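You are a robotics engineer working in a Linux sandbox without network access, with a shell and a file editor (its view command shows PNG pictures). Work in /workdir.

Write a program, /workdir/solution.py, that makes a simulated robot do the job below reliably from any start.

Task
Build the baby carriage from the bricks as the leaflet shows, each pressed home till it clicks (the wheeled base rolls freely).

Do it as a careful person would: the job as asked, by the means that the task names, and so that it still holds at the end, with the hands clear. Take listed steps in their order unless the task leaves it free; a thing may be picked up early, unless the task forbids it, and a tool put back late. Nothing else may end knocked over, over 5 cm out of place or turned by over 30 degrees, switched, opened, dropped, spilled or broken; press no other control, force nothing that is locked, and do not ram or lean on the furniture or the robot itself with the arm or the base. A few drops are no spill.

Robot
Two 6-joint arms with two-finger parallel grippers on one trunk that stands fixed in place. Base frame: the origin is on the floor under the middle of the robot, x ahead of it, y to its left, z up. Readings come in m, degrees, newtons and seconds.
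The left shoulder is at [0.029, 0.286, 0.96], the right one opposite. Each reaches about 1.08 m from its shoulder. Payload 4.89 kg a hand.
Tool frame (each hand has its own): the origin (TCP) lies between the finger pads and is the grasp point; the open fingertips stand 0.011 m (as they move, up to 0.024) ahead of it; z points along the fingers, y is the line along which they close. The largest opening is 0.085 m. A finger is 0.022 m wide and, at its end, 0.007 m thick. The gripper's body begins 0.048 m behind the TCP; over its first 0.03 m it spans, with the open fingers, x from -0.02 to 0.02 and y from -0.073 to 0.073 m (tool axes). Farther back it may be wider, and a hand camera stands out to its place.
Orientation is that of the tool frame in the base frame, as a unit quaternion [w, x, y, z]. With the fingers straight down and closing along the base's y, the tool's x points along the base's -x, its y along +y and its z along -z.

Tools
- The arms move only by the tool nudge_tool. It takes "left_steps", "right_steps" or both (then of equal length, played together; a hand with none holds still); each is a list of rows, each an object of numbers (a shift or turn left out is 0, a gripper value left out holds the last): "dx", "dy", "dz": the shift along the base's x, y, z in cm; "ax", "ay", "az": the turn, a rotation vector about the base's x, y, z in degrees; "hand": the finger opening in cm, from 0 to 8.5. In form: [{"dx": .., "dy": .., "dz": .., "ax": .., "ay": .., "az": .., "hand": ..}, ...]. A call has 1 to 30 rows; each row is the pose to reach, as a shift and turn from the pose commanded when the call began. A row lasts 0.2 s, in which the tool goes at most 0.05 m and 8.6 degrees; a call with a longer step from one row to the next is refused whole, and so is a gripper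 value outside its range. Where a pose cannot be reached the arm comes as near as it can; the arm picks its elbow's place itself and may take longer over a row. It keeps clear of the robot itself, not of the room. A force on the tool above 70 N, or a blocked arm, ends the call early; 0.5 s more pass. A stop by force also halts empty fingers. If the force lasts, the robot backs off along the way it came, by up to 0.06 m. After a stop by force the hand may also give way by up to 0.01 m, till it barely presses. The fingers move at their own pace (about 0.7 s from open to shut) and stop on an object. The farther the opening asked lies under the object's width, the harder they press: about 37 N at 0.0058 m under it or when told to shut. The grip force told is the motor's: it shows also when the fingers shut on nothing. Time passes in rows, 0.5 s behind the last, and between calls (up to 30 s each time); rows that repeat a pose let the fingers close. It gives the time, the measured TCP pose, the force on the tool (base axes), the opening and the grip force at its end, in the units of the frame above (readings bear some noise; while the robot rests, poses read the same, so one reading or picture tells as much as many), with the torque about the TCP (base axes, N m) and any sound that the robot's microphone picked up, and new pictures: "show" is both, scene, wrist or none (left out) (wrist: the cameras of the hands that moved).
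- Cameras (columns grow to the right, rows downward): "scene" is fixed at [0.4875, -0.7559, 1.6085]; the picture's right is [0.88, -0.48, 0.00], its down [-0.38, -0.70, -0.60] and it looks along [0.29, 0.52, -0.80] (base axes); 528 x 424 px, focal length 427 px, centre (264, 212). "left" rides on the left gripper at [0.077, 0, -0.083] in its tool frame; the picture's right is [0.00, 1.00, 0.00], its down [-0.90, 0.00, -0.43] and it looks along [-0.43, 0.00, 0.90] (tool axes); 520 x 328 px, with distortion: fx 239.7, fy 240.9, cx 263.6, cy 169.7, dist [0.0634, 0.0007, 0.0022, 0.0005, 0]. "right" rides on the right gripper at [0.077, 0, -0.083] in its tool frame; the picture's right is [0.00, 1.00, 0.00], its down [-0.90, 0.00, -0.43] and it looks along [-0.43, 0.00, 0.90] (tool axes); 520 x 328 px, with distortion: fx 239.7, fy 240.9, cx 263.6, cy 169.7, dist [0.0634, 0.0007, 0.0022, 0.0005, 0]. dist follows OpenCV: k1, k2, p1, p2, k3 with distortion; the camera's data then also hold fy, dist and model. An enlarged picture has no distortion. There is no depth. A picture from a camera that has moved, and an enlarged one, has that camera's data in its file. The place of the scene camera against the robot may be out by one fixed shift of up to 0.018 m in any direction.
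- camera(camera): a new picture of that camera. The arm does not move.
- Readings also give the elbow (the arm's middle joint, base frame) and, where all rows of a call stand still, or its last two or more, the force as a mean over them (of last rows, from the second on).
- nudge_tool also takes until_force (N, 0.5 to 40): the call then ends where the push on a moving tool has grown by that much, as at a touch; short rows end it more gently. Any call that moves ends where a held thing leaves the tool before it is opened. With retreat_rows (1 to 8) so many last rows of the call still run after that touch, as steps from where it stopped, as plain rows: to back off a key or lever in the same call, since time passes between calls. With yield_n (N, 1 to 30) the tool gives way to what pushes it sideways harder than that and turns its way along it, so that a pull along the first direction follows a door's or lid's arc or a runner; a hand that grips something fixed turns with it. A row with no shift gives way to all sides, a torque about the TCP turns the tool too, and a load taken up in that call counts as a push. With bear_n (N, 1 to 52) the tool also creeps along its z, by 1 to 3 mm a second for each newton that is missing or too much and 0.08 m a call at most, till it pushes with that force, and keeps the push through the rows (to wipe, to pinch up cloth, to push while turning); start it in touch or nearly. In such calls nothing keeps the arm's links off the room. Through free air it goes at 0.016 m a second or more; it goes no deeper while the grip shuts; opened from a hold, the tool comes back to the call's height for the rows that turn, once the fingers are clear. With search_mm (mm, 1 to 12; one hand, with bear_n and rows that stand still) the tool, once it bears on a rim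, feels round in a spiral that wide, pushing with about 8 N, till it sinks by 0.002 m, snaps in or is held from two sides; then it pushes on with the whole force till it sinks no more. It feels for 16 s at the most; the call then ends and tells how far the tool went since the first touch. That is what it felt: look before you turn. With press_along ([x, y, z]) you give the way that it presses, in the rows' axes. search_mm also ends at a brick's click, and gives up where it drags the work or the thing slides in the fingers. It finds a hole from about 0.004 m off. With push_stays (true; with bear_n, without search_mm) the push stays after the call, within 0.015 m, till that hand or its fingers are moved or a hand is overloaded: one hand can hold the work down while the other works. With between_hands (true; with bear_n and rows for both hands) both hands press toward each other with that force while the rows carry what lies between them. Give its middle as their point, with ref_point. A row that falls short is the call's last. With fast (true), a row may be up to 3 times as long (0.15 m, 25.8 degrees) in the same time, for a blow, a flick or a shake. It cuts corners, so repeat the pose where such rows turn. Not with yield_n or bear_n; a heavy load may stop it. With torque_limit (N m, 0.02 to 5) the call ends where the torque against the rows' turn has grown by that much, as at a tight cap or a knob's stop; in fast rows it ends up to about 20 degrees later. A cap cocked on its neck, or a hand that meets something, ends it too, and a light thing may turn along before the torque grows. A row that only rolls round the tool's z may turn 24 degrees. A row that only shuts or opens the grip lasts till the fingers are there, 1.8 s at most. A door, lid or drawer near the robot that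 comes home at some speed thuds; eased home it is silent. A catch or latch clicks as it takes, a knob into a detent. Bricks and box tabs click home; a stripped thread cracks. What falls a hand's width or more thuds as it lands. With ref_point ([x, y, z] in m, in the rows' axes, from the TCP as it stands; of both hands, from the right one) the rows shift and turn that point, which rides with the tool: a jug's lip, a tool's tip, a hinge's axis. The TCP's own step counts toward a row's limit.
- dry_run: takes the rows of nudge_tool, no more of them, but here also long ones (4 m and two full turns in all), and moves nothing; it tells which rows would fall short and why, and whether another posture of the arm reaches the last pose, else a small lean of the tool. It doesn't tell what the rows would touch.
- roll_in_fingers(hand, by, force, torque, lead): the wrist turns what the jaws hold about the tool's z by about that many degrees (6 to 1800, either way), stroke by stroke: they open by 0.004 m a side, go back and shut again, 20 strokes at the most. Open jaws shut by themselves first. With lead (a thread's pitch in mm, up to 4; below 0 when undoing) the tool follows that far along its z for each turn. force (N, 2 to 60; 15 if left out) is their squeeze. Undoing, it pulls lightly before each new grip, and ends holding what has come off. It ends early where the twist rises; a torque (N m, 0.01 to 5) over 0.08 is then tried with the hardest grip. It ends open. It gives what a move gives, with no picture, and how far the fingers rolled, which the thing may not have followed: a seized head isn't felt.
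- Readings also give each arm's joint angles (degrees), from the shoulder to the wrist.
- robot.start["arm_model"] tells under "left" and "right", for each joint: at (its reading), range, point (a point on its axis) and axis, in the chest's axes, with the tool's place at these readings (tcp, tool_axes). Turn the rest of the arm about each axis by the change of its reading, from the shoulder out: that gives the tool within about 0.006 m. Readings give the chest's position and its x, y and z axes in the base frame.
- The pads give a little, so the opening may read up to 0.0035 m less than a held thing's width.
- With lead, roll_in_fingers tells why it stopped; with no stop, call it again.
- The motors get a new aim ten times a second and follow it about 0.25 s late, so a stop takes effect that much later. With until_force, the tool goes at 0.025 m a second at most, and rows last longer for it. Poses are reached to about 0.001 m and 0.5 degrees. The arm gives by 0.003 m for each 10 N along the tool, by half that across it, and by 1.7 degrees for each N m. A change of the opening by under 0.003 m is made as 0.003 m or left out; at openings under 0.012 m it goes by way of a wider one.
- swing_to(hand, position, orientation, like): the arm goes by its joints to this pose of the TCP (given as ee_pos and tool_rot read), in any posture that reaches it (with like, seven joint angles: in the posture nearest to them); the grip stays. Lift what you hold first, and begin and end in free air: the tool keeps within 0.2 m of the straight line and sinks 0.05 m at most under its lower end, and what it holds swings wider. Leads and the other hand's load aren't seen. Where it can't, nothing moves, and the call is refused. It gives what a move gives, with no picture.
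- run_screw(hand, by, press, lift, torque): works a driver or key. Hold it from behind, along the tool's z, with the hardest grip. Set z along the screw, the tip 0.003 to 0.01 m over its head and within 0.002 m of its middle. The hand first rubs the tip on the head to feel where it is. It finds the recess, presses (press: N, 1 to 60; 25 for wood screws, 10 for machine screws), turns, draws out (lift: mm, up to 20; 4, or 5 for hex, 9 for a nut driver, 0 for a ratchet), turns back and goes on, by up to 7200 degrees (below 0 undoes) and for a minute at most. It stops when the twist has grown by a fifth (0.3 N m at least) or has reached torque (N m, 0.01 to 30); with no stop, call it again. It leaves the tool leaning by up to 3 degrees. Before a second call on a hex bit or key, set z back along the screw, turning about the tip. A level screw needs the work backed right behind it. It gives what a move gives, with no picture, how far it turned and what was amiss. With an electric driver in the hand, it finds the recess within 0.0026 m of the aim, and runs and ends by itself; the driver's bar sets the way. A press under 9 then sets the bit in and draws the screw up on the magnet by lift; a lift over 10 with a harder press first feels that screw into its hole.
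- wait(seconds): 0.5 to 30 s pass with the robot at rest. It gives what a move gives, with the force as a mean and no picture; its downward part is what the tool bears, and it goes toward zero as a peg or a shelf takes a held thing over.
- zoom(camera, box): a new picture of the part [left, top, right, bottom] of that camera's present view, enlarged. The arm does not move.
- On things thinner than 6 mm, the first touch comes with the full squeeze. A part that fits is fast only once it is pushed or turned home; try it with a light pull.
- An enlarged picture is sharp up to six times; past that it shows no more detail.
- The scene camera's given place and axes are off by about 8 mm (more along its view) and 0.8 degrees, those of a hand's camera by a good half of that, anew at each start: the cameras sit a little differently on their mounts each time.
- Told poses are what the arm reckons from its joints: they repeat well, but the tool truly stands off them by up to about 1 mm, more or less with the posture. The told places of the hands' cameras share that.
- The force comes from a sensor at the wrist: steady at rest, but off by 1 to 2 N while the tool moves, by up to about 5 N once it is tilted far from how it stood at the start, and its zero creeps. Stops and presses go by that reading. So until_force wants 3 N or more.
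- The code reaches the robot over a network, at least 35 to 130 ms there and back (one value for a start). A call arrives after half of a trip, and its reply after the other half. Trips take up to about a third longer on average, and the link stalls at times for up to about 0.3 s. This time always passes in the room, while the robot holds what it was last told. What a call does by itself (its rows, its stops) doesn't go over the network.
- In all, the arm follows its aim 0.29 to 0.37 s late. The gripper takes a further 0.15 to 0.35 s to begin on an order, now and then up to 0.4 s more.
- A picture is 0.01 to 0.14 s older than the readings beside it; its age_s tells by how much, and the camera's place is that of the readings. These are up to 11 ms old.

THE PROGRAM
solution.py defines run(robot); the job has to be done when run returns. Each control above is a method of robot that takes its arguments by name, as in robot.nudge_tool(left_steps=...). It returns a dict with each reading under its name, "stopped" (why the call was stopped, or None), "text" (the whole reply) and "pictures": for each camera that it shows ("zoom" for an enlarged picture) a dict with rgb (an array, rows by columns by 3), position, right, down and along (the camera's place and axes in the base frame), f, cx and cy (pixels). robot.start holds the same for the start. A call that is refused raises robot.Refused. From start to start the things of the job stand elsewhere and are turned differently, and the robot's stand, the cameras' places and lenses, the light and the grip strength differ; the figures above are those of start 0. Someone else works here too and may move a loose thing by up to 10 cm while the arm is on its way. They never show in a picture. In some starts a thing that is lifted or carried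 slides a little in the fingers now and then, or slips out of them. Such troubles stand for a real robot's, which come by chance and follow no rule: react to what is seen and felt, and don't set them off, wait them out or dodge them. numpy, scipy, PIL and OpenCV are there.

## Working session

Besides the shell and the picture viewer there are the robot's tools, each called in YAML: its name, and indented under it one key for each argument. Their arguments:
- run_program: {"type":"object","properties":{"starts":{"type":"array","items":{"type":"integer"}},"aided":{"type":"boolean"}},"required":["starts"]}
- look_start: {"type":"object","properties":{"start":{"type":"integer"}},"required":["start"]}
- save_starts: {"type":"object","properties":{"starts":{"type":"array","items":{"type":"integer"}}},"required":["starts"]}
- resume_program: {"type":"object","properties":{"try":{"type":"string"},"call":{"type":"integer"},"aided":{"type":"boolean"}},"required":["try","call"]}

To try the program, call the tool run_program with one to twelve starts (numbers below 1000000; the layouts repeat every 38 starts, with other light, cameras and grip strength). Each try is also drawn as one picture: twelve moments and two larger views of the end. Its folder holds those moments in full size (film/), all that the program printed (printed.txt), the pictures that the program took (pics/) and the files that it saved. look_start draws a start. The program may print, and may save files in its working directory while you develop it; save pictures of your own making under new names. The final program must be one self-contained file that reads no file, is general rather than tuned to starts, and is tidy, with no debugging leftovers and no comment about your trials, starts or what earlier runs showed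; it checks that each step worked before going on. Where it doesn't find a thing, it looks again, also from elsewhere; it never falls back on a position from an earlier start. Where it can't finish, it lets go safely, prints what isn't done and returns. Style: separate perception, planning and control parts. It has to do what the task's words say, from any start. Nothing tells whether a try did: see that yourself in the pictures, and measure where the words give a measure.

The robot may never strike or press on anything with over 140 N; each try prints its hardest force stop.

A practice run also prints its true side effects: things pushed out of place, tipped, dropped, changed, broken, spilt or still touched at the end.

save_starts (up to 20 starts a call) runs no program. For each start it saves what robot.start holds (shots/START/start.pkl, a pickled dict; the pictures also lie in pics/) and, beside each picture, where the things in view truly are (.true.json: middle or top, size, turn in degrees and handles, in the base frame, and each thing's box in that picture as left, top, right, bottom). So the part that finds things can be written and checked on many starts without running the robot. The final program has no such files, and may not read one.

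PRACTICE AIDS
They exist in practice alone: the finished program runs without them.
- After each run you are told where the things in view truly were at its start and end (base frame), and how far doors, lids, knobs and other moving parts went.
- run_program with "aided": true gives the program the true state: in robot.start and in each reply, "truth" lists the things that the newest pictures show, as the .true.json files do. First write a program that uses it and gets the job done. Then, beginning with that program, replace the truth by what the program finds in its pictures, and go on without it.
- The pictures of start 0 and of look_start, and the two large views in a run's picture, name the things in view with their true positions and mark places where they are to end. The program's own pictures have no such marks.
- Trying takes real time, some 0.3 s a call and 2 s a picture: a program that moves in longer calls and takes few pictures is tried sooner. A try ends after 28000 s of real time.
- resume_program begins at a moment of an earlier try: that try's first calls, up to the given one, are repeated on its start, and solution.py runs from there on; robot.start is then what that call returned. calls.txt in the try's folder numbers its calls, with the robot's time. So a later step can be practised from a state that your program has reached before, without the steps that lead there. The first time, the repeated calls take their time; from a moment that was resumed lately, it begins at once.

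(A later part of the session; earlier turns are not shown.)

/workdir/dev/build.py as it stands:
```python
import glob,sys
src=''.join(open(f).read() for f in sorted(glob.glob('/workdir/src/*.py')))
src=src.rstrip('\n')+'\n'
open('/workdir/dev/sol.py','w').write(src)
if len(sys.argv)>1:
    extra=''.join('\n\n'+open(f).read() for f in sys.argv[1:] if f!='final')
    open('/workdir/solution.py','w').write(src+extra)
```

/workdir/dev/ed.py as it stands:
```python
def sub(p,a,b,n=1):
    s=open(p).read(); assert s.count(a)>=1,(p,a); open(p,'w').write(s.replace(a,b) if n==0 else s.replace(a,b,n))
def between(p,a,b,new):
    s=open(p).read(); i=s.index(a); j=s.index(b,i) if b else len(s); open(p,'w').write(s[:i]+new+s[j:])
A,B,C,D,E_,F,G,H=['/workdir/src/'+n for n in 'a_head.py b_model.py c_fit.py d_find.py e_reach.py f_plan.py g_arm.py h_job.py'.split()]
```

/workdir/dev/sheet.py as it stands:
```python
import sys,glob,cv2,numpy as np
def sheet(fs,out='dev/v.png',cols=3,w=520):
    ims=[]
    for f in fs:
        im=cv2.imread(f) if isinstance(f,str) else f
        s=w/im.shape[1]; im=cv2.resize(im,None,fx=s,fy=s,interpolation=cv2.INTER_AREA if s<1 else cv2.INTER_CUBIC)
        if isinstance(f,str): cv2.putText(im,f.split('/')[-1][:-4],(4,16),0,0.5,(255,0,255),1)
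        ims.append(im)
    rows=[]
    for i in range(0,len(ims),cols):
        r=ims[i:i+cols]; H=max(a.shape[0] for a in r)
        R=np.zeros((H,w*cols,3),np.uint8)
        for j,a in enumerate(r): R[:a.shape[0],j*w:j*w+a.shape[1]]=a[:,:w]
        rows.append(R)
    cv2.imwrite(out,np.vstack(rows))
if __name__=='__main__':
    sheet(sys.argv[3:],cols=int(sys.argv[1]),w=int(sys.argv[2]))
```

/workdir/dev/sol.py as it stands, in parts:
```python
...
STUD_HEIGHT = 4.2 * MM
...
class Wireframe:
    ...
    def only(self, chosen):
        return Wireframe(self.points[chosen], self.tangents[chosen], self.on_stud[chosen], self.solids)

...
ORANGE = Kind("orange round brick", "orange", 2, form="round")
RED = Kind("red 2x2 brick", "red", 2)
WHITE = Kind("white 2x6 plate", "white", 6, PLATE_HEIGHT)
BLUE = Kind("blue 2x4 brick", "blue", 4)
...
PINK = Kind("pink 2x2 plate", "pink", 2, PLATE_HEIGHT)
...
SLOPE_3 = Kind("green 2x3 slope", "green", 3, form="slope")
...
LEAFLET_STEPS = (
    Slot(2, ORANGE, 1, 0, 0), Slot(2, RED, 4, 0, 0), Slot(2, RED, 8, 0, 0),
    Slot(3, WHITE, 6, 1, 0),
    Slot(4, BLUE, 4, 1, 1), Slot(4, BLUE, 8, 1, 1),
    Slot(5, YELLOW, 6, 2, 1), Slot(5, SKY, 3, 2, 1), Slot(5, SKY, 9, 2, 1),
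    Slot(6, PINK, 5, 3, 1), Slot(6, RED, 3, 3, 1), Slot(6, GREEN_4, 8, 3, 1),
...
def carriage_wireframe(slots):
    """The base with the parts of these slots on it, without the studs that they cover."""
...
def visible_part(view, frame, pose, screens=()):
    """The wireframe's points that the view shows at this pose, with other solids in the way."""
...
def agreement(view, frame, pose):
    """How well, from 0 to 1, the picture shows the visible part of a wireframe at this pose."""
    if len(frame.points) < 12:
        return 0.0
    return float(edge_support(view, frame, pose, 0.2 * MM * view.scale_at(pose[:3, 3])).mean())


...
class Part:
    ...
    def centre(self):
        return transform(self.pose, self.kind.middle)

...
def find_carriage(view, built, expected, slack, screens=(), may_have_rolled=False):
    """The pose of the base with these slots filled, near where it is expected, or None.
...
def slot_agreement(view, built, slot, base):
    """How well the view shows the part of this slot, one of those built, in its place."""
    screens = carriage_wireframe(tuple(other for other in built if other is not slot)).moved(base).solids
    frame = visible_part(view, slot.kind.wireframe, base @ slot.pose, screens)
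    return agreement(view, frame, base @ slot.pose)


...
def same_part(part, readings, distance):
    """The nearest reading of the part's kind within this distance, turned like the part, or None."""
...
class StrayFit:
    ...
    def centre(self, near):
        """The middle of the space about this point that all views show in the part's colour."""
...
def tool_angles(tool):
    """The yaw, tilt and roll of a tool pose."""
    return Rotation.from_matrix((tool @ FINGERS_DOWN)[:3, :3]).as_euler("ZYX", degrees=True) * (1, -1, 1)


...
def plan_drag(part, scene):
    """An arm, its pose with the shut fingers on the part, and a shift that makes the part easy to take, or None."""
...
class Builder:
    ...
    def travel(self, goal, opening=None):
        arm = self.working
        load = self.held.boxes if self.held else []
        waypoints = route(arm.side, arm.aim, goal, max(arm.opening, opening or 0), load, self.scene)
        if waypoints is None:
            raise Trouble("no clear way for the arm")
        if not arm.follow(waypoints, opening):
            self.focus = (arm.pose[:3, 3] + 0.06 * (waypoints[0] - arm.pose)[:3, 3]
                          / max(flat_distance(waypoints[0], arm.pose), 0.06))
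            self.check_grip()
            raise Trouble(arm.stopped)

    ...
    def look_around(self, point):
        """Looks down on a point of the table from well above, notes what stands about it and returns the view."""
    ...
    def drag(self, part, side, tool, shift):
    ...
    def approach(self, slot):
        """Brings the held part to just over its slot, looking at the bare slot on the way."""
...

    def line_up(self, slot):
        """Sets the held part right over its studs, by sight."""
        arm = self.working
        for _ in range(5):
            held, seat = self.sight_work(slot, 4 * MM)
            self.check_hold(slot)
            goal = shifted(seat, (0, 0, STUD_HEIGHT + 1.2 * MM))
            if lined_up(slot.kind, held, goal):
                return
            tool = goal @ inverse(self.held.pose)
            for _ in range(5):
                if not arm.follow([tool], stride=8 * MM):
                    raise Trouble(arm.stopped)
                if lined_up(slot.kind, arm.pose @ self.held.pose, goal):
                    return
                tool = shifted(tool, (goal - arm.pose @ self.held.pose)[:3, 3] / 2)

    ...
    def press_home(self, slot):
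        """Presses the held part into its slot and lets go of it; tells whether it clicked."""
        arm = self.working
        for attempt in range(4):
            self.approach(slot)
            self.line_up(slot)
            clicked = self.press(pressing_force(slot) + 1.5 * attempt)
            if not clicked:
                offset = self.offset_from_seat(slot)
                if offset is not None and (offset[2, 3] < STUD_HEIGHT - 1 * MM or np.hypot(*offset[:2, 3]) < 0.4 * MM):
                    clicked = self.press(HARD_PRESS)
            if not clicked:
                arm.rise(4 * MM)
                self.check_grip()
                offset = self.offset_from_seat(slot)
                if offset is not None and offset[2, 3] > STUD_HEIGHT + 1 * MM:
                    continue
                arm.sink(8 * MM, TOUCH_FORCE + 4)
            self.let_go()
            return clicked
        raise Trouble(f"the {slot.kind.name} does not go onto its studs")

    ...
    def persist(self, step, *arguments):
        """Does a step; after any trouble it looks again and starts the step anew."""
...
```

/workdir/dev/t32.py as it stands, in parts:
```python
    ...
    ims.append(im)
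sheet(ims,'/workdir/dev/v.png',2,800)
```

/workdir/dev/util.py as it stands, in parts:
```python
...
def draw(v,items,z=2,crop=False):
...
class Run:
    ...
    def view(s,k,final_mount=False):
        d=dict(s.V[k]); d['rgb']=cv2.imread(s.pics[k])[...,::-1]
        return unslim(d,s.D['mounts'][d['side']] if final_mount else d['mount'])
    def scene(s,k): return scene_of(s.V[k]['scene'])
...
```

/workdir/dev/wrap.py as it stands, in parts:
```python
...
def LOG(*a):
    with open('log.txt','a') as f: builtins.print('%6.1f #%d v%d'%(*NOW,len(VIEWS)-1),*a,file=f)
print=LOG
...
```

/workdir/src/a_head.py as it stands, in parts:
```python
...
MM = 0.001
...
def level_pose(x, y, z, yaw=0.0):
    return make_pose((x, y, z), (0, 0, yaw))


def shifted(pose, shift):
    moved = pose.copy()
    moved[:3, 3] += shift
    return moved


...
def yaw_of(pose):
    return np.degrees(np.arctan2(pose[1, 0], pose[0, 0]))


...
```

```bash
cd /workdir; for d in runs/0{19,20,21,22}*; do grep -h -A3 "FAIL" $d/log.txt | grep -v "^--" | grep -E "FAIL|offset|OK" | sed "s/^/${d: -2} /" | cut -c1-190; done | head -150
```

```text
39  338.0 #213 v53   press l blue 2x4 brick 30.4 FAIL [-0.12  0.27  5.06  0.22 -0.32 -0.39] low [ 0.76 -0.05 -0.54] stop True
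39  338.0 #214 v54      offset [-0.29 -0.17 -0.46 -0.03 -0.29  0.01] held [ 1.73 -0.77 -0.52]
39  341.9 #215 v54   press l blue 2x4 brick 40.0 OK [-0.29 -0.17 -0.46 -0.03 -0.29  0.01] low [-0.63 -1.2  -3.94] stop True
39  390.9 #261 v62   press l blue 2x4 brick 30.4 OK [ 0.02  0.6   4.32  0.21 -0.65 -0.58] low [-0.51  0.35 -0.56] stop True
39  729.3 #499 v106   press l red 2x2 brick 22.0 FAIL [0.04 0.2  5.16 0.15 0.17 0.41] low [-0.58  0.33  2.96] stop True
39  729.3 #500 v107      offset [-0.9   0.49  3.21  0.56  0.29  0.35] held [-7.38 -0.23 -0.27]
39  730.5 #502 v108      offset [-0.84  0.32  6.27  0.03  0.28  0.31] held [-7.41  0.   -0.25]
39  749.2 #520 v112   press l red 2x2 brick 23.5 OK [-0.13  0.33  5.28  0.17  0.22  0.43] low [ 0.54  0.5  -1.02] stop True
39  779.4 #540 v116   press l green 2x3 slope 30.4 FAIL [-0.38  0.16  5.04  0.    0.1   0.34] low [ 0.09 -0.41  2.78] stop True
39  779.4 #541 v117      offset [ 0.01 -0.72  3.18  0.14 -0.26  0.46] held [-1.32 -0.61 -0.19]
39  783.6 #542 v117   press l green 2x3 slope 40.0 OK [ 0.01 -0.72  3.18  0.14 -0.26  0.46] low [ 0.68 -1.02 -3.24] stop True
39  815.5 #561 v121   press l black 2x4 brick 23.6 OK [-0.26 -0.26  4.6   0.34 -0.11  0.32] low [ 0.35  0.61 -0.19] stop True
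42  518.7 #336 v78   press l red 2x2 brick 23.6 FAIL [ 0.14 -0.42  5.55 -0.12 -0.25 -0.18] low [ 1.01 -0.22  3.05] stop True
42  518.7 #337 v79      offset [ 1.83 -0.24  3.23 -0.25  0.46  0.05] held [-0.48 -0.11  0.13]
42  520.1 #339 v80      offset [ 0.59 -0.53  6.96 -0.27  0.58 -0.08] held [-0.53 -0.46  0.2 ]
42  529.8 #346 v82   press l red 2x2 brick 25.1 OK [ 0.08 -0.19  5.22 -0.25 -0.57 -0.15] low [ 0.7   0.26 -0.28] stop True
42  670.6 #436 v98   press r green 2x2 slope 23.6 FAIL [-0.02  0.48  5.23  0.2  -0.63 -0.07] low [ 0.55 -0.38 -0.86] stop True
42  670.6 #437 v99      offset [ 0.42 -0.01 -0.24  0.01 -0.89  0.08] held [-1.59  0.44  1.03]
42  674.3 #438 v99   press r green 2x2 slope 40.0 OK [ 0.42 -0.01 -0.24  0.01 -0.89  0.08] low [ 0.05 -0.18 -1.04] stop True
42  705.2 #457 v103   press r red 2x2 brick 22.0 OK [ 0.21 -0.39  5.37  0.25 -0.68  0.32] low [-1.01  0.   -0.13] stop True
43  313.3 #188 v51   press r blue 2x4 brick 30.4 FAIL [ 0.43  0.14  5.23  0.11 -0.24 -0.17] low [ 1.51  0.   -0.27] stop True
43  313.3 #189 v52      offset [-0.28 -0.06 -0.28 -0.05 -0.17  0.06] held [ 0.14 -0.91 -0.63]
43  317.1 #190 v52   press r blue 2x4 brick 40.0 OK [-0.28 -0.06 -0.28 -0.05 -0.17  0.06] low [ 1.85  0.13 -3.18] stop True
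43  595.9 #365 v86   press l green 2x4 brick 34.0 FAIL [ 0.46  0.11  5.91 -0.   -0.21  0.  ] low [0.72 0.64 4.22] stop True
43  595.9 #366 v87      offset [ 0.39  0.58  4.87  0.07 -1.71 -0.18] held [-9.09 -0.95 -0.16]
43  597.2 #368 v88      offset [ 0.5  -0.23  7.97 -0.26 -2.   -0.09] held [-9.4  -0.88  0.1 ]
43  608.4 #376 v90   press l green 2x4 brick 35.5 OK [ 0.34 -0.31  4.9  -0.21  0.13  0.  ] low [-0.32  0.31 -1.01] stop True
43  640.5 #396 v94   press r green 2x3 brick 23.6 FAIL [-0.18 -0.05  5.31 -0.11 -0.16  0.23] low [1.5  0.06 0.4 ] stop True
43  640.5 #397 v95      offset [ 0.23 -0.09 -0.28 -0.05 -0.89  0.26] held [ 0.64 -1.44  0.28]
43  644.6 #398 v95   press r green 2x3 brick 40.0 OK [ 0.23 -0.09 -0.28 -0.05 -0.89  0.26] low [ 0.32 -0.76 -2.88] stop True
43  674.8 #417 v99   press r green 2x2 slope 23.6 OK [ 0.37  0.19  5.25 -0.48 -0.06  0.35] low [ 1.01  0.09 -0.04] stop True
48  336.7 #184 v47   press l red 2x2 brick 23.6 FAIL [ 0.08 -0.17  5.34  0.48 -0.17 -0.12] low [0.01 1.24 3.44] stop True
48  336.7 #185 v48      offset None held [-4.41 -0.36 -0.61]
48  337.9 #187 v49      offset [ 0.2  -0.19  7.14 -0.24 -0.21  0.13] held [-4.36 -0.4  -1.21]
48  351.5 #198 v51   press l red 2x2 brick 25.1 FAIL [-0.17 -0.22  6.01  0.4  -0.07 -0.38] low [-0.7   1.26  3.3 ] stop True
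48  351.5 #199 v52      offset [-0.77 -0.35  3.26 -0.41 -0.09 -0.52] held [-4.35 -0.29 -1.85]
48  352.8 #201 v53      offset None held [-4.35 -0.29 -1.85]
50  367.9 #231 v57   press l blue 2x4 brick 30.4 FAIL [-0.34 -0.29  5.04  0.03 -0.37 -0.14] low [-0.82  0.33  2.64] stop True
50  367.9 #232 v58      offset [ 0.33  0.21  2.63 -0.21 -0.2   0.17] held [-1.08 -0.66 -0.64]
50  372.2 #233 v58   press l blue 2x4 brick 40.0 OK [ 0.33  0.21  2.63 -0.21 -0.2   0.17] low [ 0.71  0.42 -3.37] stop True
50  407.4 #253 v62   press r blue 2x4 brick 30.4 OK [-0.16 -0.17  4.95  0.03  0.3  -0.23] low [-2.32  0.08 -0.04] stop True
53  474.3 #270 v75   press l light blue 2x2 brick 23.6 FAIL [ 0.27 -0.22  5.    0.21  0.04 -0.36] low [ 0.04 -0.47  2.81] stop True
53  474.3 #271 v76      offset [ 0.02 -0.7   2.88  0.29  0.17 -0.27] held [-1.66 -0.3  -0.06]
53  478.8 #272 v76   press l light blue 2x2 brick 40.0 OK [ 0.02 -0.7   2.88  0.29  0.17 -0.27] low [ 0.51 -1.77 -3.9 ] stop True
53  513.6 #292 v80   press r light blue 2x2 brick 23.6 OK [ 0.17 -0.23  4.58  0.02 -0.19 -0.04] low [-0.1  -0.97 -1.21] stop True
62  533.8 #356 v78   press l light blue 2x2 brick 23.6 FAIL [-0.45 -0.07  5.64 -0.24 -0.29  0.06] low [0.04 0.16 2.96] stop True
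62  533.8 #357 v79      offset [-0.31  0.16  3.4   0.14 -0.5   0.08] held [-6.72 -0.37 -0.12]
62  537.8 #358 v79   press l light blue 2x2 brick 40.0 OK [-0.31  0.16  3.4   0.14 -0.5   0.08] low [-0.06  1.56 -0.89] stop True
62  568.2 #378 v83   press l pink 2x2 plate 23.6 FAIL [-0.24 -0.07  4.91 -0.28  0.27  0.21] low [1.07 0.48 3.33] stop True
62  568.2 #379 v84      offset [-0.85  0.35  3.97  0.25 -0.8   0.31] held [-1.7  -0.89  0.31]
62  569.4 #381 v85      offset [-0.82 -0.15  6.96  0.26 -0.9   0.29] held [-2.12 -0.6   0.34]
62  578.2 #387 v87   press l pink 2x2 plate 25.1 OK [ 0.18 -0.26  6.14 -0.34  0.07 -0.21] low [ 0.81  0.06 -0.76] stop True
62  724.7 #480 v104   press r green 2x2 slope 23.6 FAIL [ 0.22 -0.22  5.8  -0.05 -0.8  -0.61] low [ 0.8  -0.09  3.4 ] stop True
62  724.7 #481 v105      offset [ 1.17 -0.31  3.81 -0.07 -0.69 -1.12] held [-0.4  -1.33  1.01]
62  725.9 #483 v106      offset [ 1.18 -0.38  6.85 -0.17 -0.57 -1.05] held [-0.97 -0.99  1.14]
62  737.2 #491 v108   press r green 2x2 slope 25.1 FAIL [-0.2   0.14  4.92 -0.29 -0.56 -0.56] low [ 0.56  0.01 -0.78] stop True
62  737.2 #492 v109      offset [ 0.68 -0.38 -0.68 -0.39 -0.73 -0.63] held [-1.23 -0.77  1.  ]
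62  741.0 #493 v109   press r green 2x2 slope 40.0 OK [ 0.68 -0.38 -0.68 -0.39 -0.73 -0.63] low [ 2.72 -0.72 -1.81] stop True
62  823.9 #547 v119   press l green 2x3 slope 30.4 FAIL [-0.26  0.24  5.12  0.08  0.36  0.61] low [-0.62  0.1   1.94] stop True
62  823.9 #548 v120      offset [ 0.75  0.1   2.16 -0.41 -0.48  0.37] held [-1.09  0.61 -0.64]
62  828.1 #549 v120   press l green 2x3 slope 40.0 OK [ 0.75  0.1   2.16 -0.41 -0.48  0.37] low [ 1.03 -1.3  -2.64] stop True
62  880.4 #596 v128   press l black 2x4 brick 23.6 OK [ 0.25  0.48  5.03  0.04 -0.6   0.49] low [-0.41  0.41 -0.56] stop True
66  737.2 #472 v99   press r green 2x2 slope 23.6 FAIL [-0.28  0.37  5.3  -0.55 -0.37 -0.1 ] low [1.36 0.15 0.31] stop True
66  737.2 #473 v100      offset [-0.43  0.08  0.57 -0.32 -0.52 -0.04] held [ 0.78 -1.33  1.44]
66  741.4 #474 v100   press r green 2x2 slope 40.0 OK [-0.43  0.08  0.57 -0.32 -0.52 -0.04] low [ 1.9  -0.4  -1.87] stop True
40  320.5 #172 v46 search white 2x6 pl 2.2 FAIL 17.3s [-1.43 -1.17  5.81] [-0.35 -0.34  3.  ] F [-5.2  2.8  7.3] ['the right tool went since the first touch: [0.0, -0.0021, -0.0014]']
40  320.5 #173 v47      offset [ 0.22 -0.05  2.98 -0.2   0.35  0.12] held [ 0.16 -1.16  0.62]
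66  356.5 #186 v47 search white 2x6 pl 1.0 FAIL 17.3s [ 0.83 -0.01  4.89] [-0.39 -2.    2.97] F [-4.2  2.5  7.9] ['the right tool went since the first touch: [0.0008, -0.0028, -0.0014]']
66  356.5 #187 v48      offset [-0.24  0.1   3.   -0.05 -0.31  0.04] held [ 1.29 -0.78  0.32]
76  298.5 #185 v48   press r red 2x2 brick 23.6 FAIL [ 0.06 -0.14  5.81 -0.   -0.39  0.73] low [ 0.29 -0.4   3.6 ] stop True
76  298.5 #186 v49      offset [-0.84 -0.41  3.96 -0.16 -0.78  0.73] held [ 0.08 -0.82 -0.94]
76  299.8 #188 v50      offset [-1.89  0.35  7.35 -0.26 -0.62  0.79] held [ 0.03 -0.75 -1.  ]
76  309.5 #195 v52   press r red 2x2 brick 25.1 OK [-0.16 -0.03  5.24  0.03  0.12  0.72] low [ 1.55 -0.19 -1.01] stop True
38  305.2 #177 v45   press r red 2x2 brick 23.6 FAIL [ 0.05  0.19  4.98 -0.26 -0.21  0.  ] low [-0.41 -2.09  3.73] stop True
38  305.2 #178 v46      offset [-0.42  0.36  3.82 -0.72  0.2   0.21] held [-4.87 -0.98 -0.52]
38  306.5 #180 v47      offset [ 0.45  0.8   6.61 -0.19 -0.29  0.15] held [-5.05 -1.02 -0.72]
38  319.5 #191 v49   press r red 2x2 brick 25.1 FAIL [-0.28  0.31  5.64 -0.27  0.15 -0.14] low [ 0.34 -1.12  3.84] stop True
38  319.5 #192 v50      offset [ 0.08  0.32  3.82 -0.25 -0.28  0.02] held [-4.7  -1.02 -0.65]
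38  323.7 #193 v50   press r red 2x2 brick 40.0 OK [ 0.08  0.32  3.82 -0.25 -0.28  0.02] low [-0.55 -3.35 -1.43] stop True
38  891.4 #531 v117   press r green 2x4 brick 34.0 FAIL [ 0.2  -0.27  5.1   0.18 -0.05  0.01] low [ 2.1  -0.59  3.83] stop True
38  891.4 #532 v118      offset [ 0.45 -0.5   4.41  0.13  0.45 -0.03] held [ 0.61 -1.99  1.21]
38  892.7 #534 v119      offset [ 0.77 -0.02  6.82  0.05  0.58 -0.08] held [ 0.16 -1.54  0.84]
38  916.4 #557 v123   press r green 2x4 brick 35.5 OK [-0.2  -0.01  5.08 -0.04 -0.13 -0.09] low [ 1.58  0.13 -0.39] stop True
42  804.8 #441 v113   press l blue 2x4 brick 30.4 FAIL [ 0.14 -0.31  5.33  0.28 -0.15  0.29] low [1.16 0.74 3.62] stop True
42  804.8 #442 v114      offset [-0.74  0.58  4.03  0.39 -0.35  0.31] held [-9.19 -0.53 -0.2 ]
42  806.1 #444 v115      offset [-0.93 -0.46  6.98  0.32 -0.19  0.3 ] held [-9.51 -0.4  -0.22]
42  840.2 #479 v121   press l blue 2x4 brick 31.9 OK [-0.55 -0.53  6.09  0.05 -0.13 -0.  ] low [ 0.62  0.47 -0.11] stop True
48  680.5 #362 v87   press r red 2x2 brick 23.6 FAIL [-0.09  0.01  5.26  0.15  0.14  0.08] low [ 1.   -0.71  3.08] stop True
48  680.5 #363 v88      offset [ 0.35 -0.09  3.21 -0.07 -0.8   0.61] held [-0.48 -0.32 -1.28]
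48  684.7 #364 v88   press r red 2x2 brick 40.0 OK [ 0.35 -0.09  3.21 -0.07 -0.8   0.61] low [ 1.72  0.06 -2.06] stop True
48  720.0 #385 v92   press r white 2x6 plate 34.0 OK [-0.41  0.07  5.49  0.15  0.19  0.12] low [-2.53  1.38 -8.78] stop True
48 1362.8 #754 v162   press r green 2x2 slope 23.6 FAIL [ 0.09 -0.21  5.64  0.08 -0.43  0.82] low [ 1.69  0.24 -0.73] stop True
48 1362.8 #755 v163      offset [ 0.36 -0.05 -0.05 -0.03 -1.05  0.42] held [-0.78  0.69  0.42]
48 1367.0 #756 v163   press r green 2x2 slope 40.0 OK [ 0.36 -0.05 -0.05 -0.03 -1.05  0.42] low [ 0.96 -0.23 -4.  ] stop True
48 1489.1 #833 v187   press r red 2x2 brick 22.0 FAIL [-0.14  0.19  5.05  0.3  -0.21 -0.27] low [-0.22  1.41  2.56] stop True
48 1489.1 #834 v188      offset [ 0.11 -0.62  2.73  0.21 -0.23  0.09] held [-2.51  0.21  0.29]
48 1493.5 #835 v188   press r red 2x2 brick 40.0 OK [ 0.11 -0.62  2.73  0.21 -0.23  0.09] low [ 0.84 -0.38 -3.86] stop True
48 1538.3 #858 v192   press l green 2x3 slope 30.4 OK [ 0.26  0.35  5.2  -0.2   0.28  0.05] low [-0.08 -0.12 -0.98] stop True
50  796.8 #437 v99   press l light blue 2x2 brick 23.6 FAIL [-0.01 -0.3   5.12  0.06 -0.34  0.32] low [-0.15  0.27  4.12] stop True
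50  796.8 #438 v100      offset [ 0.03 -1.11  4.01  0.2  -0.26  0.25] held [-4.68 -0.14 -0.11]
50  798.2 #440 v101      offset [ 0.25 -1.1   7.33  0.11 -0.36  0.27] held [-4.28 -0.29 -0.14]
50  811.0 #449 v103   press l light blue 2x2 brick 25.1 FAIL [ 0.07 -0.03  5.42 -0.09 -0.22  0.23] low [-0.17  0.35  3.8 ] stop True
50  811.0 #450 v104      offset [-0.41 -1.13  3.86  0.09 -0.06 -0.  ] held [-4.33 -0.12 -0.09]
50  812.4 #452 v105      offset [-0.35 -1.08  6.79  0.16 -0.1  -0.05] held [-4.39 -0.14 -0.13]
50  825.1 #461 v107   press l light blue 2x2 brick 26.6 FAIL [ 0.44 -0.06  4.81 -0.13 -0.47  0.31] low [0.03 0.66 3.8 ] stop True
50  825.1 #462 v108      offset [-0.1  -1.32  3.96  0.09 -0.27 -0.21] held [-4.72 -0.29 -0.06]
50  826.5 #464 v109      offset [-0.05 -1.24  6.99  0.01 -0.36 -0.21] held [-4.8  -0.38 -0.04]
50  840.2 #474 v111   press l light blue 2x2 brick 28.1 FAIL [-0.21  0.36  5.62  0.   -0.29 -0.03] low [-0.82 -0.05  3.02] stop True
50  840.2 #475 v112      offset [ 0.06 -0.39  2.8   0.1  -0.4   0.13] held [-4.71  0.3  -0.13]
50  844.6 #476 v112   press l light blue 2x2 brick 40.0 OK [ 0.06 -0.39  2.8   0.1  -0.4   0.13] low [-0.08 -0.18 -3.77] stop True
50  875.6 #496 v116   press l pink 2x2 plate 23.6 OK [ 0.23  0.33  4.92 -0.07  0.25 -0.29] low [ 0.05  0.85 -0.68] stop True
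50  909.8 #516 v120   press l red 2x2 brick 23.6 FAIL [ 0.04  0.29  4.89  0.16  0.02 -0.15] low [-0.2   1.09  3.3 ] stop True
50  909.8 #517 v121      offset [ 0.18  1.    3.45  0.16  0.01 -0.18] held [-0.59 -0.2   0.08]
50  911.3 #519 v122      offset [ 0.28  0.89  7.09  0.09 -0.09 -0.2 ] held [-0.44 -0.14  0.01]
50  922.5 #527 v124   press l red 2x2 brick 25.1 OK [-0.4   0.25  5.34  0.04  0.05 -0.02] low [ 0.03  0.48 -0.56] stop True
50 1070.1 #616 v140   press r green 2x2 slope 23.6 FAIL [-0.27 -0.3   5.42  0.53 -0.49  0.09] low [ 1.06  0.09 -0.08] stop True
50 1070.1 #617 v141      offset [-0.02  0.43 -0.16  0.65 -0.39  0.53] held [ 1.07 -1.16  0.43]
50 1074.2 #618 v141   press r green 2x2 slope 40.0 OK [-0.02  0.43 -0.16  0.65 -0.39  0.53] low [ 0.55 -0.35 -2.63] stop True
50 1115.6 #652 v147   press r red 2x2 brick 22.0 OK [ 0.44  0.11  5.03  0.27  0.17 -0.1 ] low [ 0.1   1.32 -0.71] stop True
73 1237.1 #690 v162   press r green 2x2 slope 23.6 FAIL [ 0.17 -0.26  5.87 -0.29 -0.53  0.09] low [ 1.67 -0.47  0.09] stop True
73 1237.1 #691 v163      offset [ 0.28  0.02 -0.21 -0.29 -0.79  0.12] held [0.11 1.2  1.22]
73 1241.5 #692 v163   press r green 2x2 slope 40.0 OK [ 0.28  0.02 -0.21 -0.29 -0.79  0.12] low [ 0.46 -0.04 -5.21] stop True
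73 1283.6 #720 v168   press l red 2x2 brick 22.0 OK [ 0.24 -0.33  5.05 -0.31  0.24 -0.09] low [-0.06 -0.03 -1.05] stop True
```

```bash
cd /workdir; python3 - <<'E'
import sys; sys.path.insert(0,'dev')
from ed import *
sub(H,'''    def line_up(self, slot):
        """Sets the held part right over its studs, by sight."""''','''    def line_up(self, slot, bias):
        """Sets the held part right over its studs, by sight, but for a small `bias` in the slot's frame."""''')
sub(H,"goal = shifted(seat, (0, 0, STUD_HEIGHT + 1.2 * MM))","goal = seat @ level_pose(*bias, STUD_HEIGHT + 1.2 * MM)")
sub(H,'''        arm = self.working
        for attempt in range(4):
            self.approach(slot)
            self.line_up(slot)
''','''        arm, bias = self.working, np.zeros(2)
        for attempt in range(5):
            self.approach(slot)
            self.line_up(slot, bias)
''')
sub(H,'''offset[2, 3] > STUD_HEIGHT + 1 * MM:
                    continue''','''offset[2, 3] > STUD_HEIGHT + 1 * MM:
                    bias -= np.clip(offset[:2, 3], -1 * MM, 1 * MM) / 4
                    continue''')
E
cat > dev/e13.py <<'E'
def main(b):
    b.persist(b.get_ready); sc=b.scene
    for kind in (WHITE,RED,BLUE,SLOPE_3,ORANGE,PINK):
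        parts=[p for p in sc.loose if p.kind is kind]
        if not parts: continue
        part=max(parts,key=lambda p:p.centre[0])
        global easy_to_take
        old=easy_to_take
        easy_to_take=lambda p,o,t: p.centre[0]<part.centre[0]-0.04 and old(p,o,t)
        plan=plan_drag(part,sc); easy_to_take=old
        if not plan: LOG('no plan',kind.name); continue
        LOG('DRAG',kind.name,part.centre*1000,plan[0],tool_angles(plan[1]),plan[2]*1000)
        try:
            b.drag(part,*plan); b.look_around(b.focus)
            s=same_part(Part(kind,shifted(part.pose,plan[2])),sc.loose,0.1)
            LOG('   now',None if s is None else ((s.centre-part.centre)*1000, yaw_of(s.pose)-yaw_of(part.pose)))
        except Trouble as t: LOG('trouble',t)
E
python3 dev/build.py dev/wrap.py dev/e13.py
```

```text
(no output)
```

run_program:
  starts: [109,78,79]

```text
start 109: the program ran to its end; ended at 189 s after 104 calls; force stops 0; side effects: none; picture: runs/023_start109/film.png
truly, at the start (base frame, m): grey wheeled base middle [0.758, -0.082, 0.758], turned 159.0 degrees; red two-by-two brick middle [0.817, -0.294, 0.752], turned 130.0 degrees; red two-by-two brick middle [0.643, -0.423, 0.752], turned -155.0 degrees; orange round brick middle [0.659, 0.049, 0.752], turned 101.0 degrees; white two-by-six building plate middle [0.963, -0.169, 0.745], turned 112.0 degrees; blue two-by-four brick middle [0.906, 0.075, 0.752], turned 104.0 degrees; blue two-by-four brick middle [0.724, -0.209, 0.752], turned -102.0 degrees; light blue two-by-two brick middle [0.814, 0.509, 0.752], turned 15.0 degrees; yellow two-by-four brick middle [0.675, 0.196, 0.752], turned 178.0 degrees; light blue two-by-two brick middle [0.922, -0.288,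 0.752], turned -19.0 degrees; pink two-by-two building plate middle [0.714, 0.42, 0.745], turned -77.0 degrees; red two-by-two brick middle [0.65, 0.283, 0.752], turned -66.0 degrees; light green two-by-four brick middle [0.696, 0.118, 0.752], turned 67.0 degrees; red two-by-two brick middle [0.747, -0.355, 0.752], turned -175.0 degrees; light green two-by-three brick middle [0.627, 0.12, 0.752], turned -113.0 degrees; light green two-by-two sloped brick middle [0.888, -0.012, 0.752], turned -130.0 degrees
truly, at the end (base frame, m): grey wheeled base middle [0.758, -0.082, 0.758], turned 159.0 degrees; red two-by-two brick middle [0.778, -0.261, 0.752], turned 130.0 degrees; red two-by-two brick middle [0.643, -0.423, 0.752], turned -155.0 degrees; orange round brick middle [0.616, 0.013, 0.752], turned 101.0 degrees; white two-by-six building plate middle [0.923, -0.134, 0.745], turned 112.0 degrees; blue two-by-four brick middle [0.856, 0.093, 0.752], turned 111.0 degrees; blue two-by-four brick middle [0.724, -0.209, 0.752], turned -102.0 degrees; light blue two-by-two brick middle [0.814, 0.509, 0.752], turned 15.0 degrees; yellow two-by-four brick middle [0.675, 0.196, 0.752], turned 178.0 degrees; light blue two-by-two brick middle [0.922, -0.288, 0.752], turned -19.0 degrees; pink two-by-two building plate middle [0.714, 0.42, 0.745], turned -77.0 degrees; red two-by-two brick middle [0.65, 0.283, 0.752], turned -66.0 degrees; light green two-by-four brick middle [0.696, 0.118, 0.752], turned 67.0 degrees; red two-by-two brick middle [0.747, -0.355, 0.752], turned -175.0 degrees; light green two-by-three brick middle [0.627, 0.12, 0.752], turned -113.0 degrees; light green two-by-two sloped brick middle [0.888, -0.012, 0.752], turned -130.0 degrees

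start 78: the program ran to its end; ended at 171 s after 95 calls; force stops 0; side effects: none; picture: runs/023_start78/film.png
truly, at the start (base frame, m): grey wheeled base middle [0.815, -0.092, 0.758], turned 77.0 degrees; red two-by-two brick middle [0.653, -0.062, 0.752], turned -115.0 degrees; red two-by-two brick middle [0.936, -0.158, 0.752], turned 78.0 degrees; orange round brick middle [0.694, 0.053, 0.752], turned -144.0 degrees; white two-by-six building plate middle [0.934, -0.287, 0.745], turned 102.0 degrees; blue two-by-four brick middle [0.783, 0.285, 0.752], turned 57.0 degrees; blue two-by-four brick middle [0.72, -0.279, 0.752], turned 0.0 degrees; light blue two-by-two brick middle [0.79, 0.366, 0.752], turned -102.0 degrees; yellow two-by-four brick middle [0.956, -0.061, 0.752], turned -88.0 degrees; light blue two-by-two brick middle [0.707, -0.378, 0.752], turned -107.0 degrees; pink two-by-two building plate middle [0.709, 0.223, 0.745], turned -18.0 degrees; red two-by-two brick middle [0.782, 0.076, 0.752], turned -123.0 degrees; light green two-by-four brick middle [0.822, 0.433, 0.752], turned -43.0 degrees; red two-by-two brick middle [0.711, -0.21, 0.752], turned -176.0 degrees; light green two-by-three brick middle [0.844, 0.1, 0.752], turned -92.0 degrees; light green two-by-two sloped brick middle [0.646, -0.224, 0.752], turned -48.0 degrees
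truly, at the end (base frame, m): grey wheeled base middle [0.815, -0.092, 0.758], turned 77.0 degrees; red two-by-two brick middle [0.653, -0.062, 0.752], turned -115.0 degrees; red two-by-two brick middle [0.894, -0.117, 0.752], turned 76.0 degrees; orange round brick middle [0.694, 0.053, 0.752], turned -144.0 degrees; white two-by-six building plate middle [0.892, -0.252, 0.745], turned 102.0 degrees; blue two-by-four brick middle [0.746, 0.317, 0.752], turned 58.0 degrees; blue two-by-four brick middle [0.72, -0.279, 0.752], turned 0.0 degrees; light blue two-by-two brick middle [0.79, 0.366, 0.752], turned -102.0 degrees; yellow two-by-four brick middle [0.956, -0.061, 0.752], turned -88.0 degrees; light blue two-by-two brick middle [0.707, -0.378, 0.752], turned -107.0 degrees; pink two-by-two building plate middle [0.709, 0.223, 0.745], turned -18.0 degrees; red two-by-two brick middle [0.782, 0.076, 0.752], turned -123.0 degrees; light green two-by-four brick middle [0.822, 0.433, 0.752], turned -43.0 degrees; red two-by-two brick middle [0.711, -0.21, 0.752], turned -176.0 degrees; light green two-by-three brick middle [0.844, 0.1, 0.752], turned -92.0 degrees; light green two-by-two sloped brick middle [0.646, -0.224, 0.752], turned -48.0 degrees

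start 79: the program ran to its end; ended at 182 s after 104 calls; force stops 0; side effects: none; picture: runs/023_start79/film.png
truly, at the start (base frame, m): grey wheeled base middle [0.852, -0.13, 0.758], turned -91.0 degrees; red two-by-two brick middle [0.922, -0.262, 0.752], turned -147.0 degrees; red two-by-two brick middle [0.798, 0.002, 0.752], turned 12.0 degrees; orange round brick middle [0.778, 0.341, 0.752], turned -165.0 degrees; white two-by-six building plate middle [0.795, -0.361, 0.745], turned -45.0 degrees; blue two-by-four brick middle [0.916, 0.361, 0.752], turned 131.0 degrees; blue two-by-four brick middle [0.956, 0.038, 0.752], turned 88.0 degrees; light blue two-by-two brick middle [0.682, 0.412, 0.752], turned -166.0 degrees; yellow two-by-four brick middle [0.841, 0.202, 0.752], turned 137.0 degrees; light blue two-by-two brick middle [0.711, 0.007, 0.752], turned -86.0 degrees; pink two-by-two building plate middle [0.959, 0.189, 0.745], turned -66.0 degrees; red two-by-two brick middle [0.879, 0.493, 0.752], turned 102.0 degrees; light green two-by-four brick middle [0.648, 0.062, 0.752], turned -97.0 degrees; red two-by-two brick middle [0.758, -0.128, 0.752], turned 61.0 degrees; light green two-by-three brick middle [0.76, 0.25, 0.752], turned -164.0 degrees; light green two-by-two sloped brick middle [0.694, -0.363, 0.752], turned 38.0 degrees
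truly, at the end (base frame, m): grey wheeled base middle [0.852, -0.13, 0.758], turned -91.0 degrees; red two-by-two brick middle [0.867, -0.261, 0.752], turned -147.0 degrees; red two-by-two brick middle [0.798, 0.002, 0.752], turned 12.0 degrees; orange round brick middle [0.739, 0.375, 0.752], turned -165.0 degrees; white two-by-six building plate middle [0.756, -0.328, 0.745], turned -45.0 degrees; blue two-by-four brick middle [0.916, 0.361, 0.752], turned 131.0 degrees; blue two-by-four brick middle [0.911, 0.077, 0.752], turned 92.0 degrees; light blue two-by-two brick middle [0.682, 0.412, 0.752], turned -166.0 degrees; yellow two-by-four brick middle [0.841, 0.202, 0.752], turned 137.0 degrees; light blue two-by-two brick middle [0.711, 0.007, 0.752], turned -86.0 degrees; pink two-by-two building plate middle [0.919, 0.227, 0.745], turned -65.0 degrees; red two-by-two brick middle [0.879, 0.493, 0.752], turned 102.0 degrees; light green two-by-four brick middle [0.648, 0.062, 0.752], turned -97.0 degrees; red two-by-two brick middle [0.758, -0.128, 0.752], turned 61.0 degrees; light green two-by-three brick middle [0.76, 0.25, 0.752], turned -164.0 degrees; light green two-by-two sloped brick middle [0.694, -0.363, 0.752], turned 38.0 degrees
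```

```bash
cd /workdir; cat runs/023_start109/log.txt | cut -c1-160; grep -h "thumb\|NOT SHOWN" runs/0{18,19,20,21,22}*/log.txt | head -20; cat dev/build.py; cat > dev/lint.py <<'E'
import ast,re,collections,glob
src=''.join(open(f).read() for f in sorted(glob.glob('/workdir/src/*.py')))
t=ast.parse(src); words=collections.Counter(re.findall(r'[A-Za-z_]\w*',src))
for n in ast.walk(t):
    if isinstance(n,(ast.FunctionDef,ast.ClassDef)) and words[n.name]<2: print('unused',n.name)
    if isinstance(n,ast.FunctionDef):
        loads={m.id for m in ast.walk(n) if isinstance(m,ast.Name) and isinstance(m.ctx,ast.Load)}
        for m in ast.walk(n):
            if isinstance(m,ast.Name) and isinstance(m.ctx,ast.Store) and m.id not in loads and m.id!='_': print('unused local',n.name,m.id)
        for a in n.args.args:
            if a.arg not in loads and a.arg!='self': print('unused arg',n.name,a.arg)
for n in t.body:
    if isinstance(n,ast.Assign):
        for m in ast.walk(n.targets[0]):
            if isinstance(m,ast.Name) and words[m.id]<2: print('unused const',m.id)
attrs=collections.Counter(n.attr for n in ast.walk(t) if isinstance(n,ast.Attribute) and isinstance(n.ctx,ast.Load))
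for n in ast.walk(t):
    if isinstance(n,ast.Attribute) and isinstance(n.ctx,ast.Store) and not attrs[n.attr]: print('unused attr',n.attr)
for f in sorted(glob.glob('/workdir/src/*.py')):
    for i,l in enumerate(open(f),1):
        if len(l)>121: print(f[13:],i,len(l)-1)
E
python3 dev/lint.py
```

```text
  95.6 #57 v25 DRAG white 2x6 plate [ 963.88 -167.63  743.21] right [ 7.39 15.   -0.  ] [-45.96  38.57   0.  ]
  95.6 #57 v25 drawing the white 2x6 plate aside
 111.5 #66 v26    now (array([-40.45,  34.09,   0.  ]), np.float64(0.31329940050586913))
 111.5 #66 v26 DRAG red 2x2 brick [ 818.37 -294.29  749.61] right [-0.63 -0.   -0.  ] [-45.96  38.57   0.  ]
 111.5 #66 v26 drawing the red 2x2 brick aside
 127.6 #75 v27    now (array([-38.97,  33.05,  -0.  ]), np.float64(0.4103658728044408))
 127.6 #75 v27 DRAG blue 2x4 brick [907.2   74.94 749.61] left [-13.74  15.     0.  ] [-56.38  20.52   0.  ]
 127.6 #75 v27 drawing the blue 2x4 brick aside
 149.2 #85 v28    now (array([-50.46,  19.06,  -0.  ]), np.float64(7.189168323225104))
 149.2 #85 v28 DRAG green 2x3 slope [736.55 279.96 749.61] left [-0.33 -0.   -0.  ] [-45.96  38.57   0.  ]
 149.2 #85 v28 drawing the green 2x3 slope aside
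 165.4 #94 v29    now (array([-41.78,  35.7 ,   0.  ]), np.float64(0.3427215017236227))
 165.4 #94 v29 DRAG orange round brick [660.1   49.05 749.61] left [-20.77   0.    -0.  ] [-45.96 -38.57   0.  ]
 165.4 #94 v29 drawing the orange round brick aside
 182.7 #103 v30    now (array([-42.67, -35.84,  -0.  ]), np.float64(-0.006065696091297923))
 182.7 #103 v30 no plan pink 2x2 plate
 189.1 #104 v30 built 0 cpu 26 mem 359
    clicked = self.press_home(slot) or self.thumb_home(slot)
    clicked = self.press_home(slot) or self.thumb_home(slot)
    clicked = self.press_home(slot) or self.thumb_home(slot)
 313.1 #193 v51   NOT SHOWN blue 2x4 brick
 305.8 #168 v44   NOT SHOWN red 2x2 brick
 371.1 #209 v53   thumb False
 372.2 #211 v54   NOT SHOWN red 2x2 brick
import glob,sys
src=''.join(open(f).read() for f in sorted(glob.glob('/workdir/src/*.py')))
src=src.rstrip('\n')+'\n'
open('/workdir/dev/sol.py','w').write(src)
if len(sys.argv)>1:
    extra=''.join('\n\n'+open(f).read() for f in sys.argv[1:] if f!='final')
    open('/workdir/solution.py','w').write(src+extra)
unused run
unused local approach held
b_model.py 127 122
d_find.py 254 124
d_find.py 281 121
d_find.py 291 121
d_stray.py 67 127
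d_stray.py 98 124
d_stray.py 132 122
f_plan.py 78 125
f_plan.py 159 121
f_plan.py 313 121
f_plan.py 340 124
f_plan.py 400 125
f_plan.py 410 126
f_plan.py 435 125
f_plan.py 456 128
f_plan.py 499 121
f_plan.py 508 123
```

```bash
cd /workdir; for f in $(grep -l "NOT SHOWN" runs/0{18,19,20,21,22}*/log.txt); do echo $f; grep -B6 -A4 "NOT SHOWN" $f | cut -c1-170; done; for p in "b_model.py 127" "d_find.py 254" "d_find.py 281" "d_find.py 291" "d_stray.py 67" "d_stray.py 98" "d_stray.py 132"; do set -- $p; sed -n "$2p" src/$1; done
```

```text
runs/019_start42/log.txt
 110.2 #60 v26 moving the wheeled base
 170.8 #91 v31   press l orange round brick 23.6 OK [ 0.01  0.21  5.56  0.01  0.01 -0.04] low [-0.21 -0.54 -0.73] stop True
 212.7 #122 v37   press r red 2x2 brick 23.6 OK [-0.27 -0.03  5.58 -0.29 -0.63  0.06] low [-0.72  0.04  0.08] stop True
 244.6 #145 v41   press r red 2x2 brick 23.6 OK [-0.25 -0.12  4.61 -0.37  0.02  0.23] low [-0.65 -0.7  -0.6 ] stop True
 277.6 #166 v45   press r white 2x6 plate 34.0 OK [-0.24  0.08  5.75  0.25  0.18  0.35] low [-0.36  0.4  -1.74] stop True
 310.6 #190 v50   press r blue 2x4 brick 30.4 OK [-0.24 -0.12  4.7  -0.05 -0.39  0.01] low [-0.64 -0.41 -0.9 ] stop True
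 313.1 #193 v51   NOT SHOWN blue 2x4 brick
 357.6 #224 v56   press l blue 2x4 brick 30.4 OK [-0.35  0.06  5.69  0.2   0.41 -0.27] low [ 0.93  0.11 -0.15] stop True
 382.6 #243 v60   press l yellow 2x4 brick 34.0 OK [-0.19  0.31  5.21 -0.36 -0.22  0.01] low [-1.04 -0.01  0.21] stop True
 411.2 #261 v64   press l light blue 2x2 brick 23.6 OK [ 0.03  0.31  4.71 -0.2   0.03  0.06] low [ 0.07 -0.67 -0.89] stop True
 452.6 #289 v69   press r light blue 2x2 brick 23.6 OK [ 0.48  0.14  4.75 -0.76  0.    0.09] low [ 0.1  -0.64 -0.5 ] stop True
runs/019_start48/log.txt
 136.5 #72 v27 moving the red 2x2 brick
 172.8 #92 v30 trouble: something lies where the red 2x2 brick was to go
 174.9 #94 v31 moving the red 2x2 brick
 209.0 #111 v34 moving the wheeled base
 270.3 #146 v39   press l orange round brick 23.6 OK [ 0.13 -0.42  5.75  0.32  0.04  0.18] low [ 0.52 -1.2  -0.61] stop True
 303.6 #165 v43   press r red 2x2 brick 23.6 OK [ 0.38 -0.11  5.02  0.04 -0.09  0.39] low [-0.93  0.34  0.02] stop True
 305.8 #168 v44   NOT SHOWN red 2x2 brick
 336.7 #184 v47   press l red 2x2 brick 23.6 FAIL [ 0.08 -0.17  5.34  0.48 -0.17 -0.12] low [0.01 1.24 3.44] stop True
 336.7 #185 v48      offset None held [-4.41 -0.36 -0.61]
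 337.9 #187 v49      offset [ 0.2  -0.19  7.14 -0.24 -0.21  0.13] held [-4.36 -0.4  -1.21]
 351.5 #198 v51   press l red 2x2 brick 25.1 FAIL [-0.17 -0.22  6.01  0.4  -0.07 -0.38] low [-0.7   1.26  3.3 ] stop True
 351.5 #199 v52      offset [-0.77 -0.35  3.26 -0.41 -0.09 -0.52] held [-4.35 -0.29 -1.85]
 352.8 #201 v53      offset None held [-4.35 -0.29 -1.85]
 371.1 #209 v53   thumb False
 372.2 #211 v54   NOT SHOWN red 2x2 brick
 372.2 #211 v54 trouble: the red 2x2 brick is not in its slot
 374.8 #213 v55 looking for: red 2x2 brick
 391.9 #232 v67 looking for: red 2x2 brick
 427.4 #252 v79 looking for: red 2x2 brick
                                + [Wireframe.circle(np.array([x, 0, 0]), radius) for x in tubes for radius in TUBE_RADII])
        scores = sum(np.hstack([edge_support(view, frame, poses[first:first + 5000], slack * view.scale_at(poses[0, :3, 3]))
    slid, slid_score = settle(best_pose(view, visible_part(view, kind.wireframe, expected, screens), poses, 1 * MM, 250))
        points = transform(base, [(x + offset * MM, 0.93 * y, WHEEL_RADIUS) for x, y, _ in WHEELS for offset in offsets])
        self.frame = Wireframe.joined([edges.only(slice(None, None, 1 + len(edges.points) // most)) for edges, most in shares])
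            return np.r_[self.scores(turns[:1000], centres[:1000], slack), self.scores(turns[1000:], centres[1000:], slack)]
                                    np.array([3, 2.5, 2, 1.5, 1.5, 1, 1, 0.7, 0.7]) * MM, (24, 20, 16, 12, 8, 6, 4, 3, 2))
```

```bash
cd /workdir; python3 dev/build.py dev/wrap.py; cat > dev/t35.py <<'E'
from util import *
ims=[]
for name,ks,slots in (('019_start48',(42,43,44,46,47,48,53,54),None),('019_start42',(51,),None)):
    R=Run(name)
    for k in ks:
        v=R.view(k); sc=R.scene(k); built=sc.built
        b=find_carriage(v,built,sc.base,5*MM)
        sl=LEAFLET_STEPS[len(built)]
        b2=find_carriage(v,built+[sl],sc.base,5*MM)
        fr=visible_part(v,carriage_wireframe(tuple(built)),sc.base)
        print(name,k,len(built),b is not None,b2 is not None and '%.2f'%slot_agreement(v,built+[sl],sl,b2), '%.2f'%agreement(v,fr,sc.base), v.side, v.rgb.shape)
        im=draw(v,[(fr.only(slice(None,None,3)),sc.base)],1); cv2.putText(im,str(k),(5,25),0,0.8,(255,0,255),2); ims.append(im)
cv2.imwrite('/workdir/dev/v.png',np.vstack([np.hstack([cv2.resize(i,(520,328)) for i in ims[r*3:r*3+3]]) for r in range(3)]))
E
python3 dev/t35.py
```

```text
Traceback (most recent call last):
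  File "/workdir/dev/t35.py", line 11, in <module>
    print(name,k,len(built),b is not None,b2 is not None and '%.2f'%slot_agreement(v,built+[sl],sl,b2), '%.2f'%agreement(v,fr,sc.base), v.side, v.rgb.shape)
                                                                                                                                        ^^^^^^
AttributeError: 'View' object has no attribute 'side'. Did you mean: 'size'?
```

View /workdir/dev/v.png

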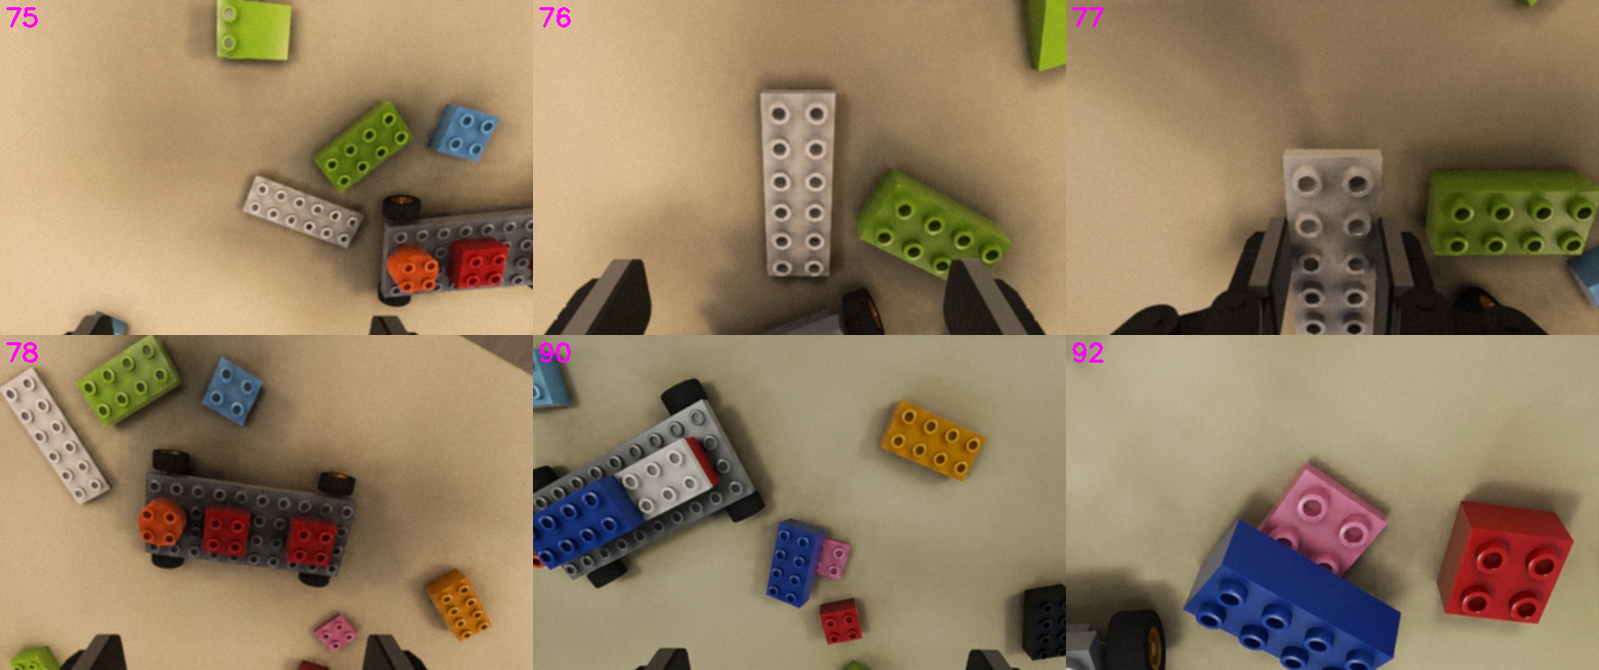

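```bash
cd /workdir; sed -i 's/, v.side, v.rgb.shape//' dev/t35.py; python3 dev/t35.py
```

```text
019_start48 42 1 True False 0.59
019_start48 43 1 True 0.12 0.59
019_start48 44 1 True 0.80 0.60
019_start48 46 2 True -0.05 0.47
019_start48 47 2 True 0.18 0.67
019_start48 48 2 True -0.00 0.59
019_start48 53 2 True 0.11 0.57
019_start48 54 2 True -0.03 0.32
019_start42 51 4 False 0.75 0.37
```

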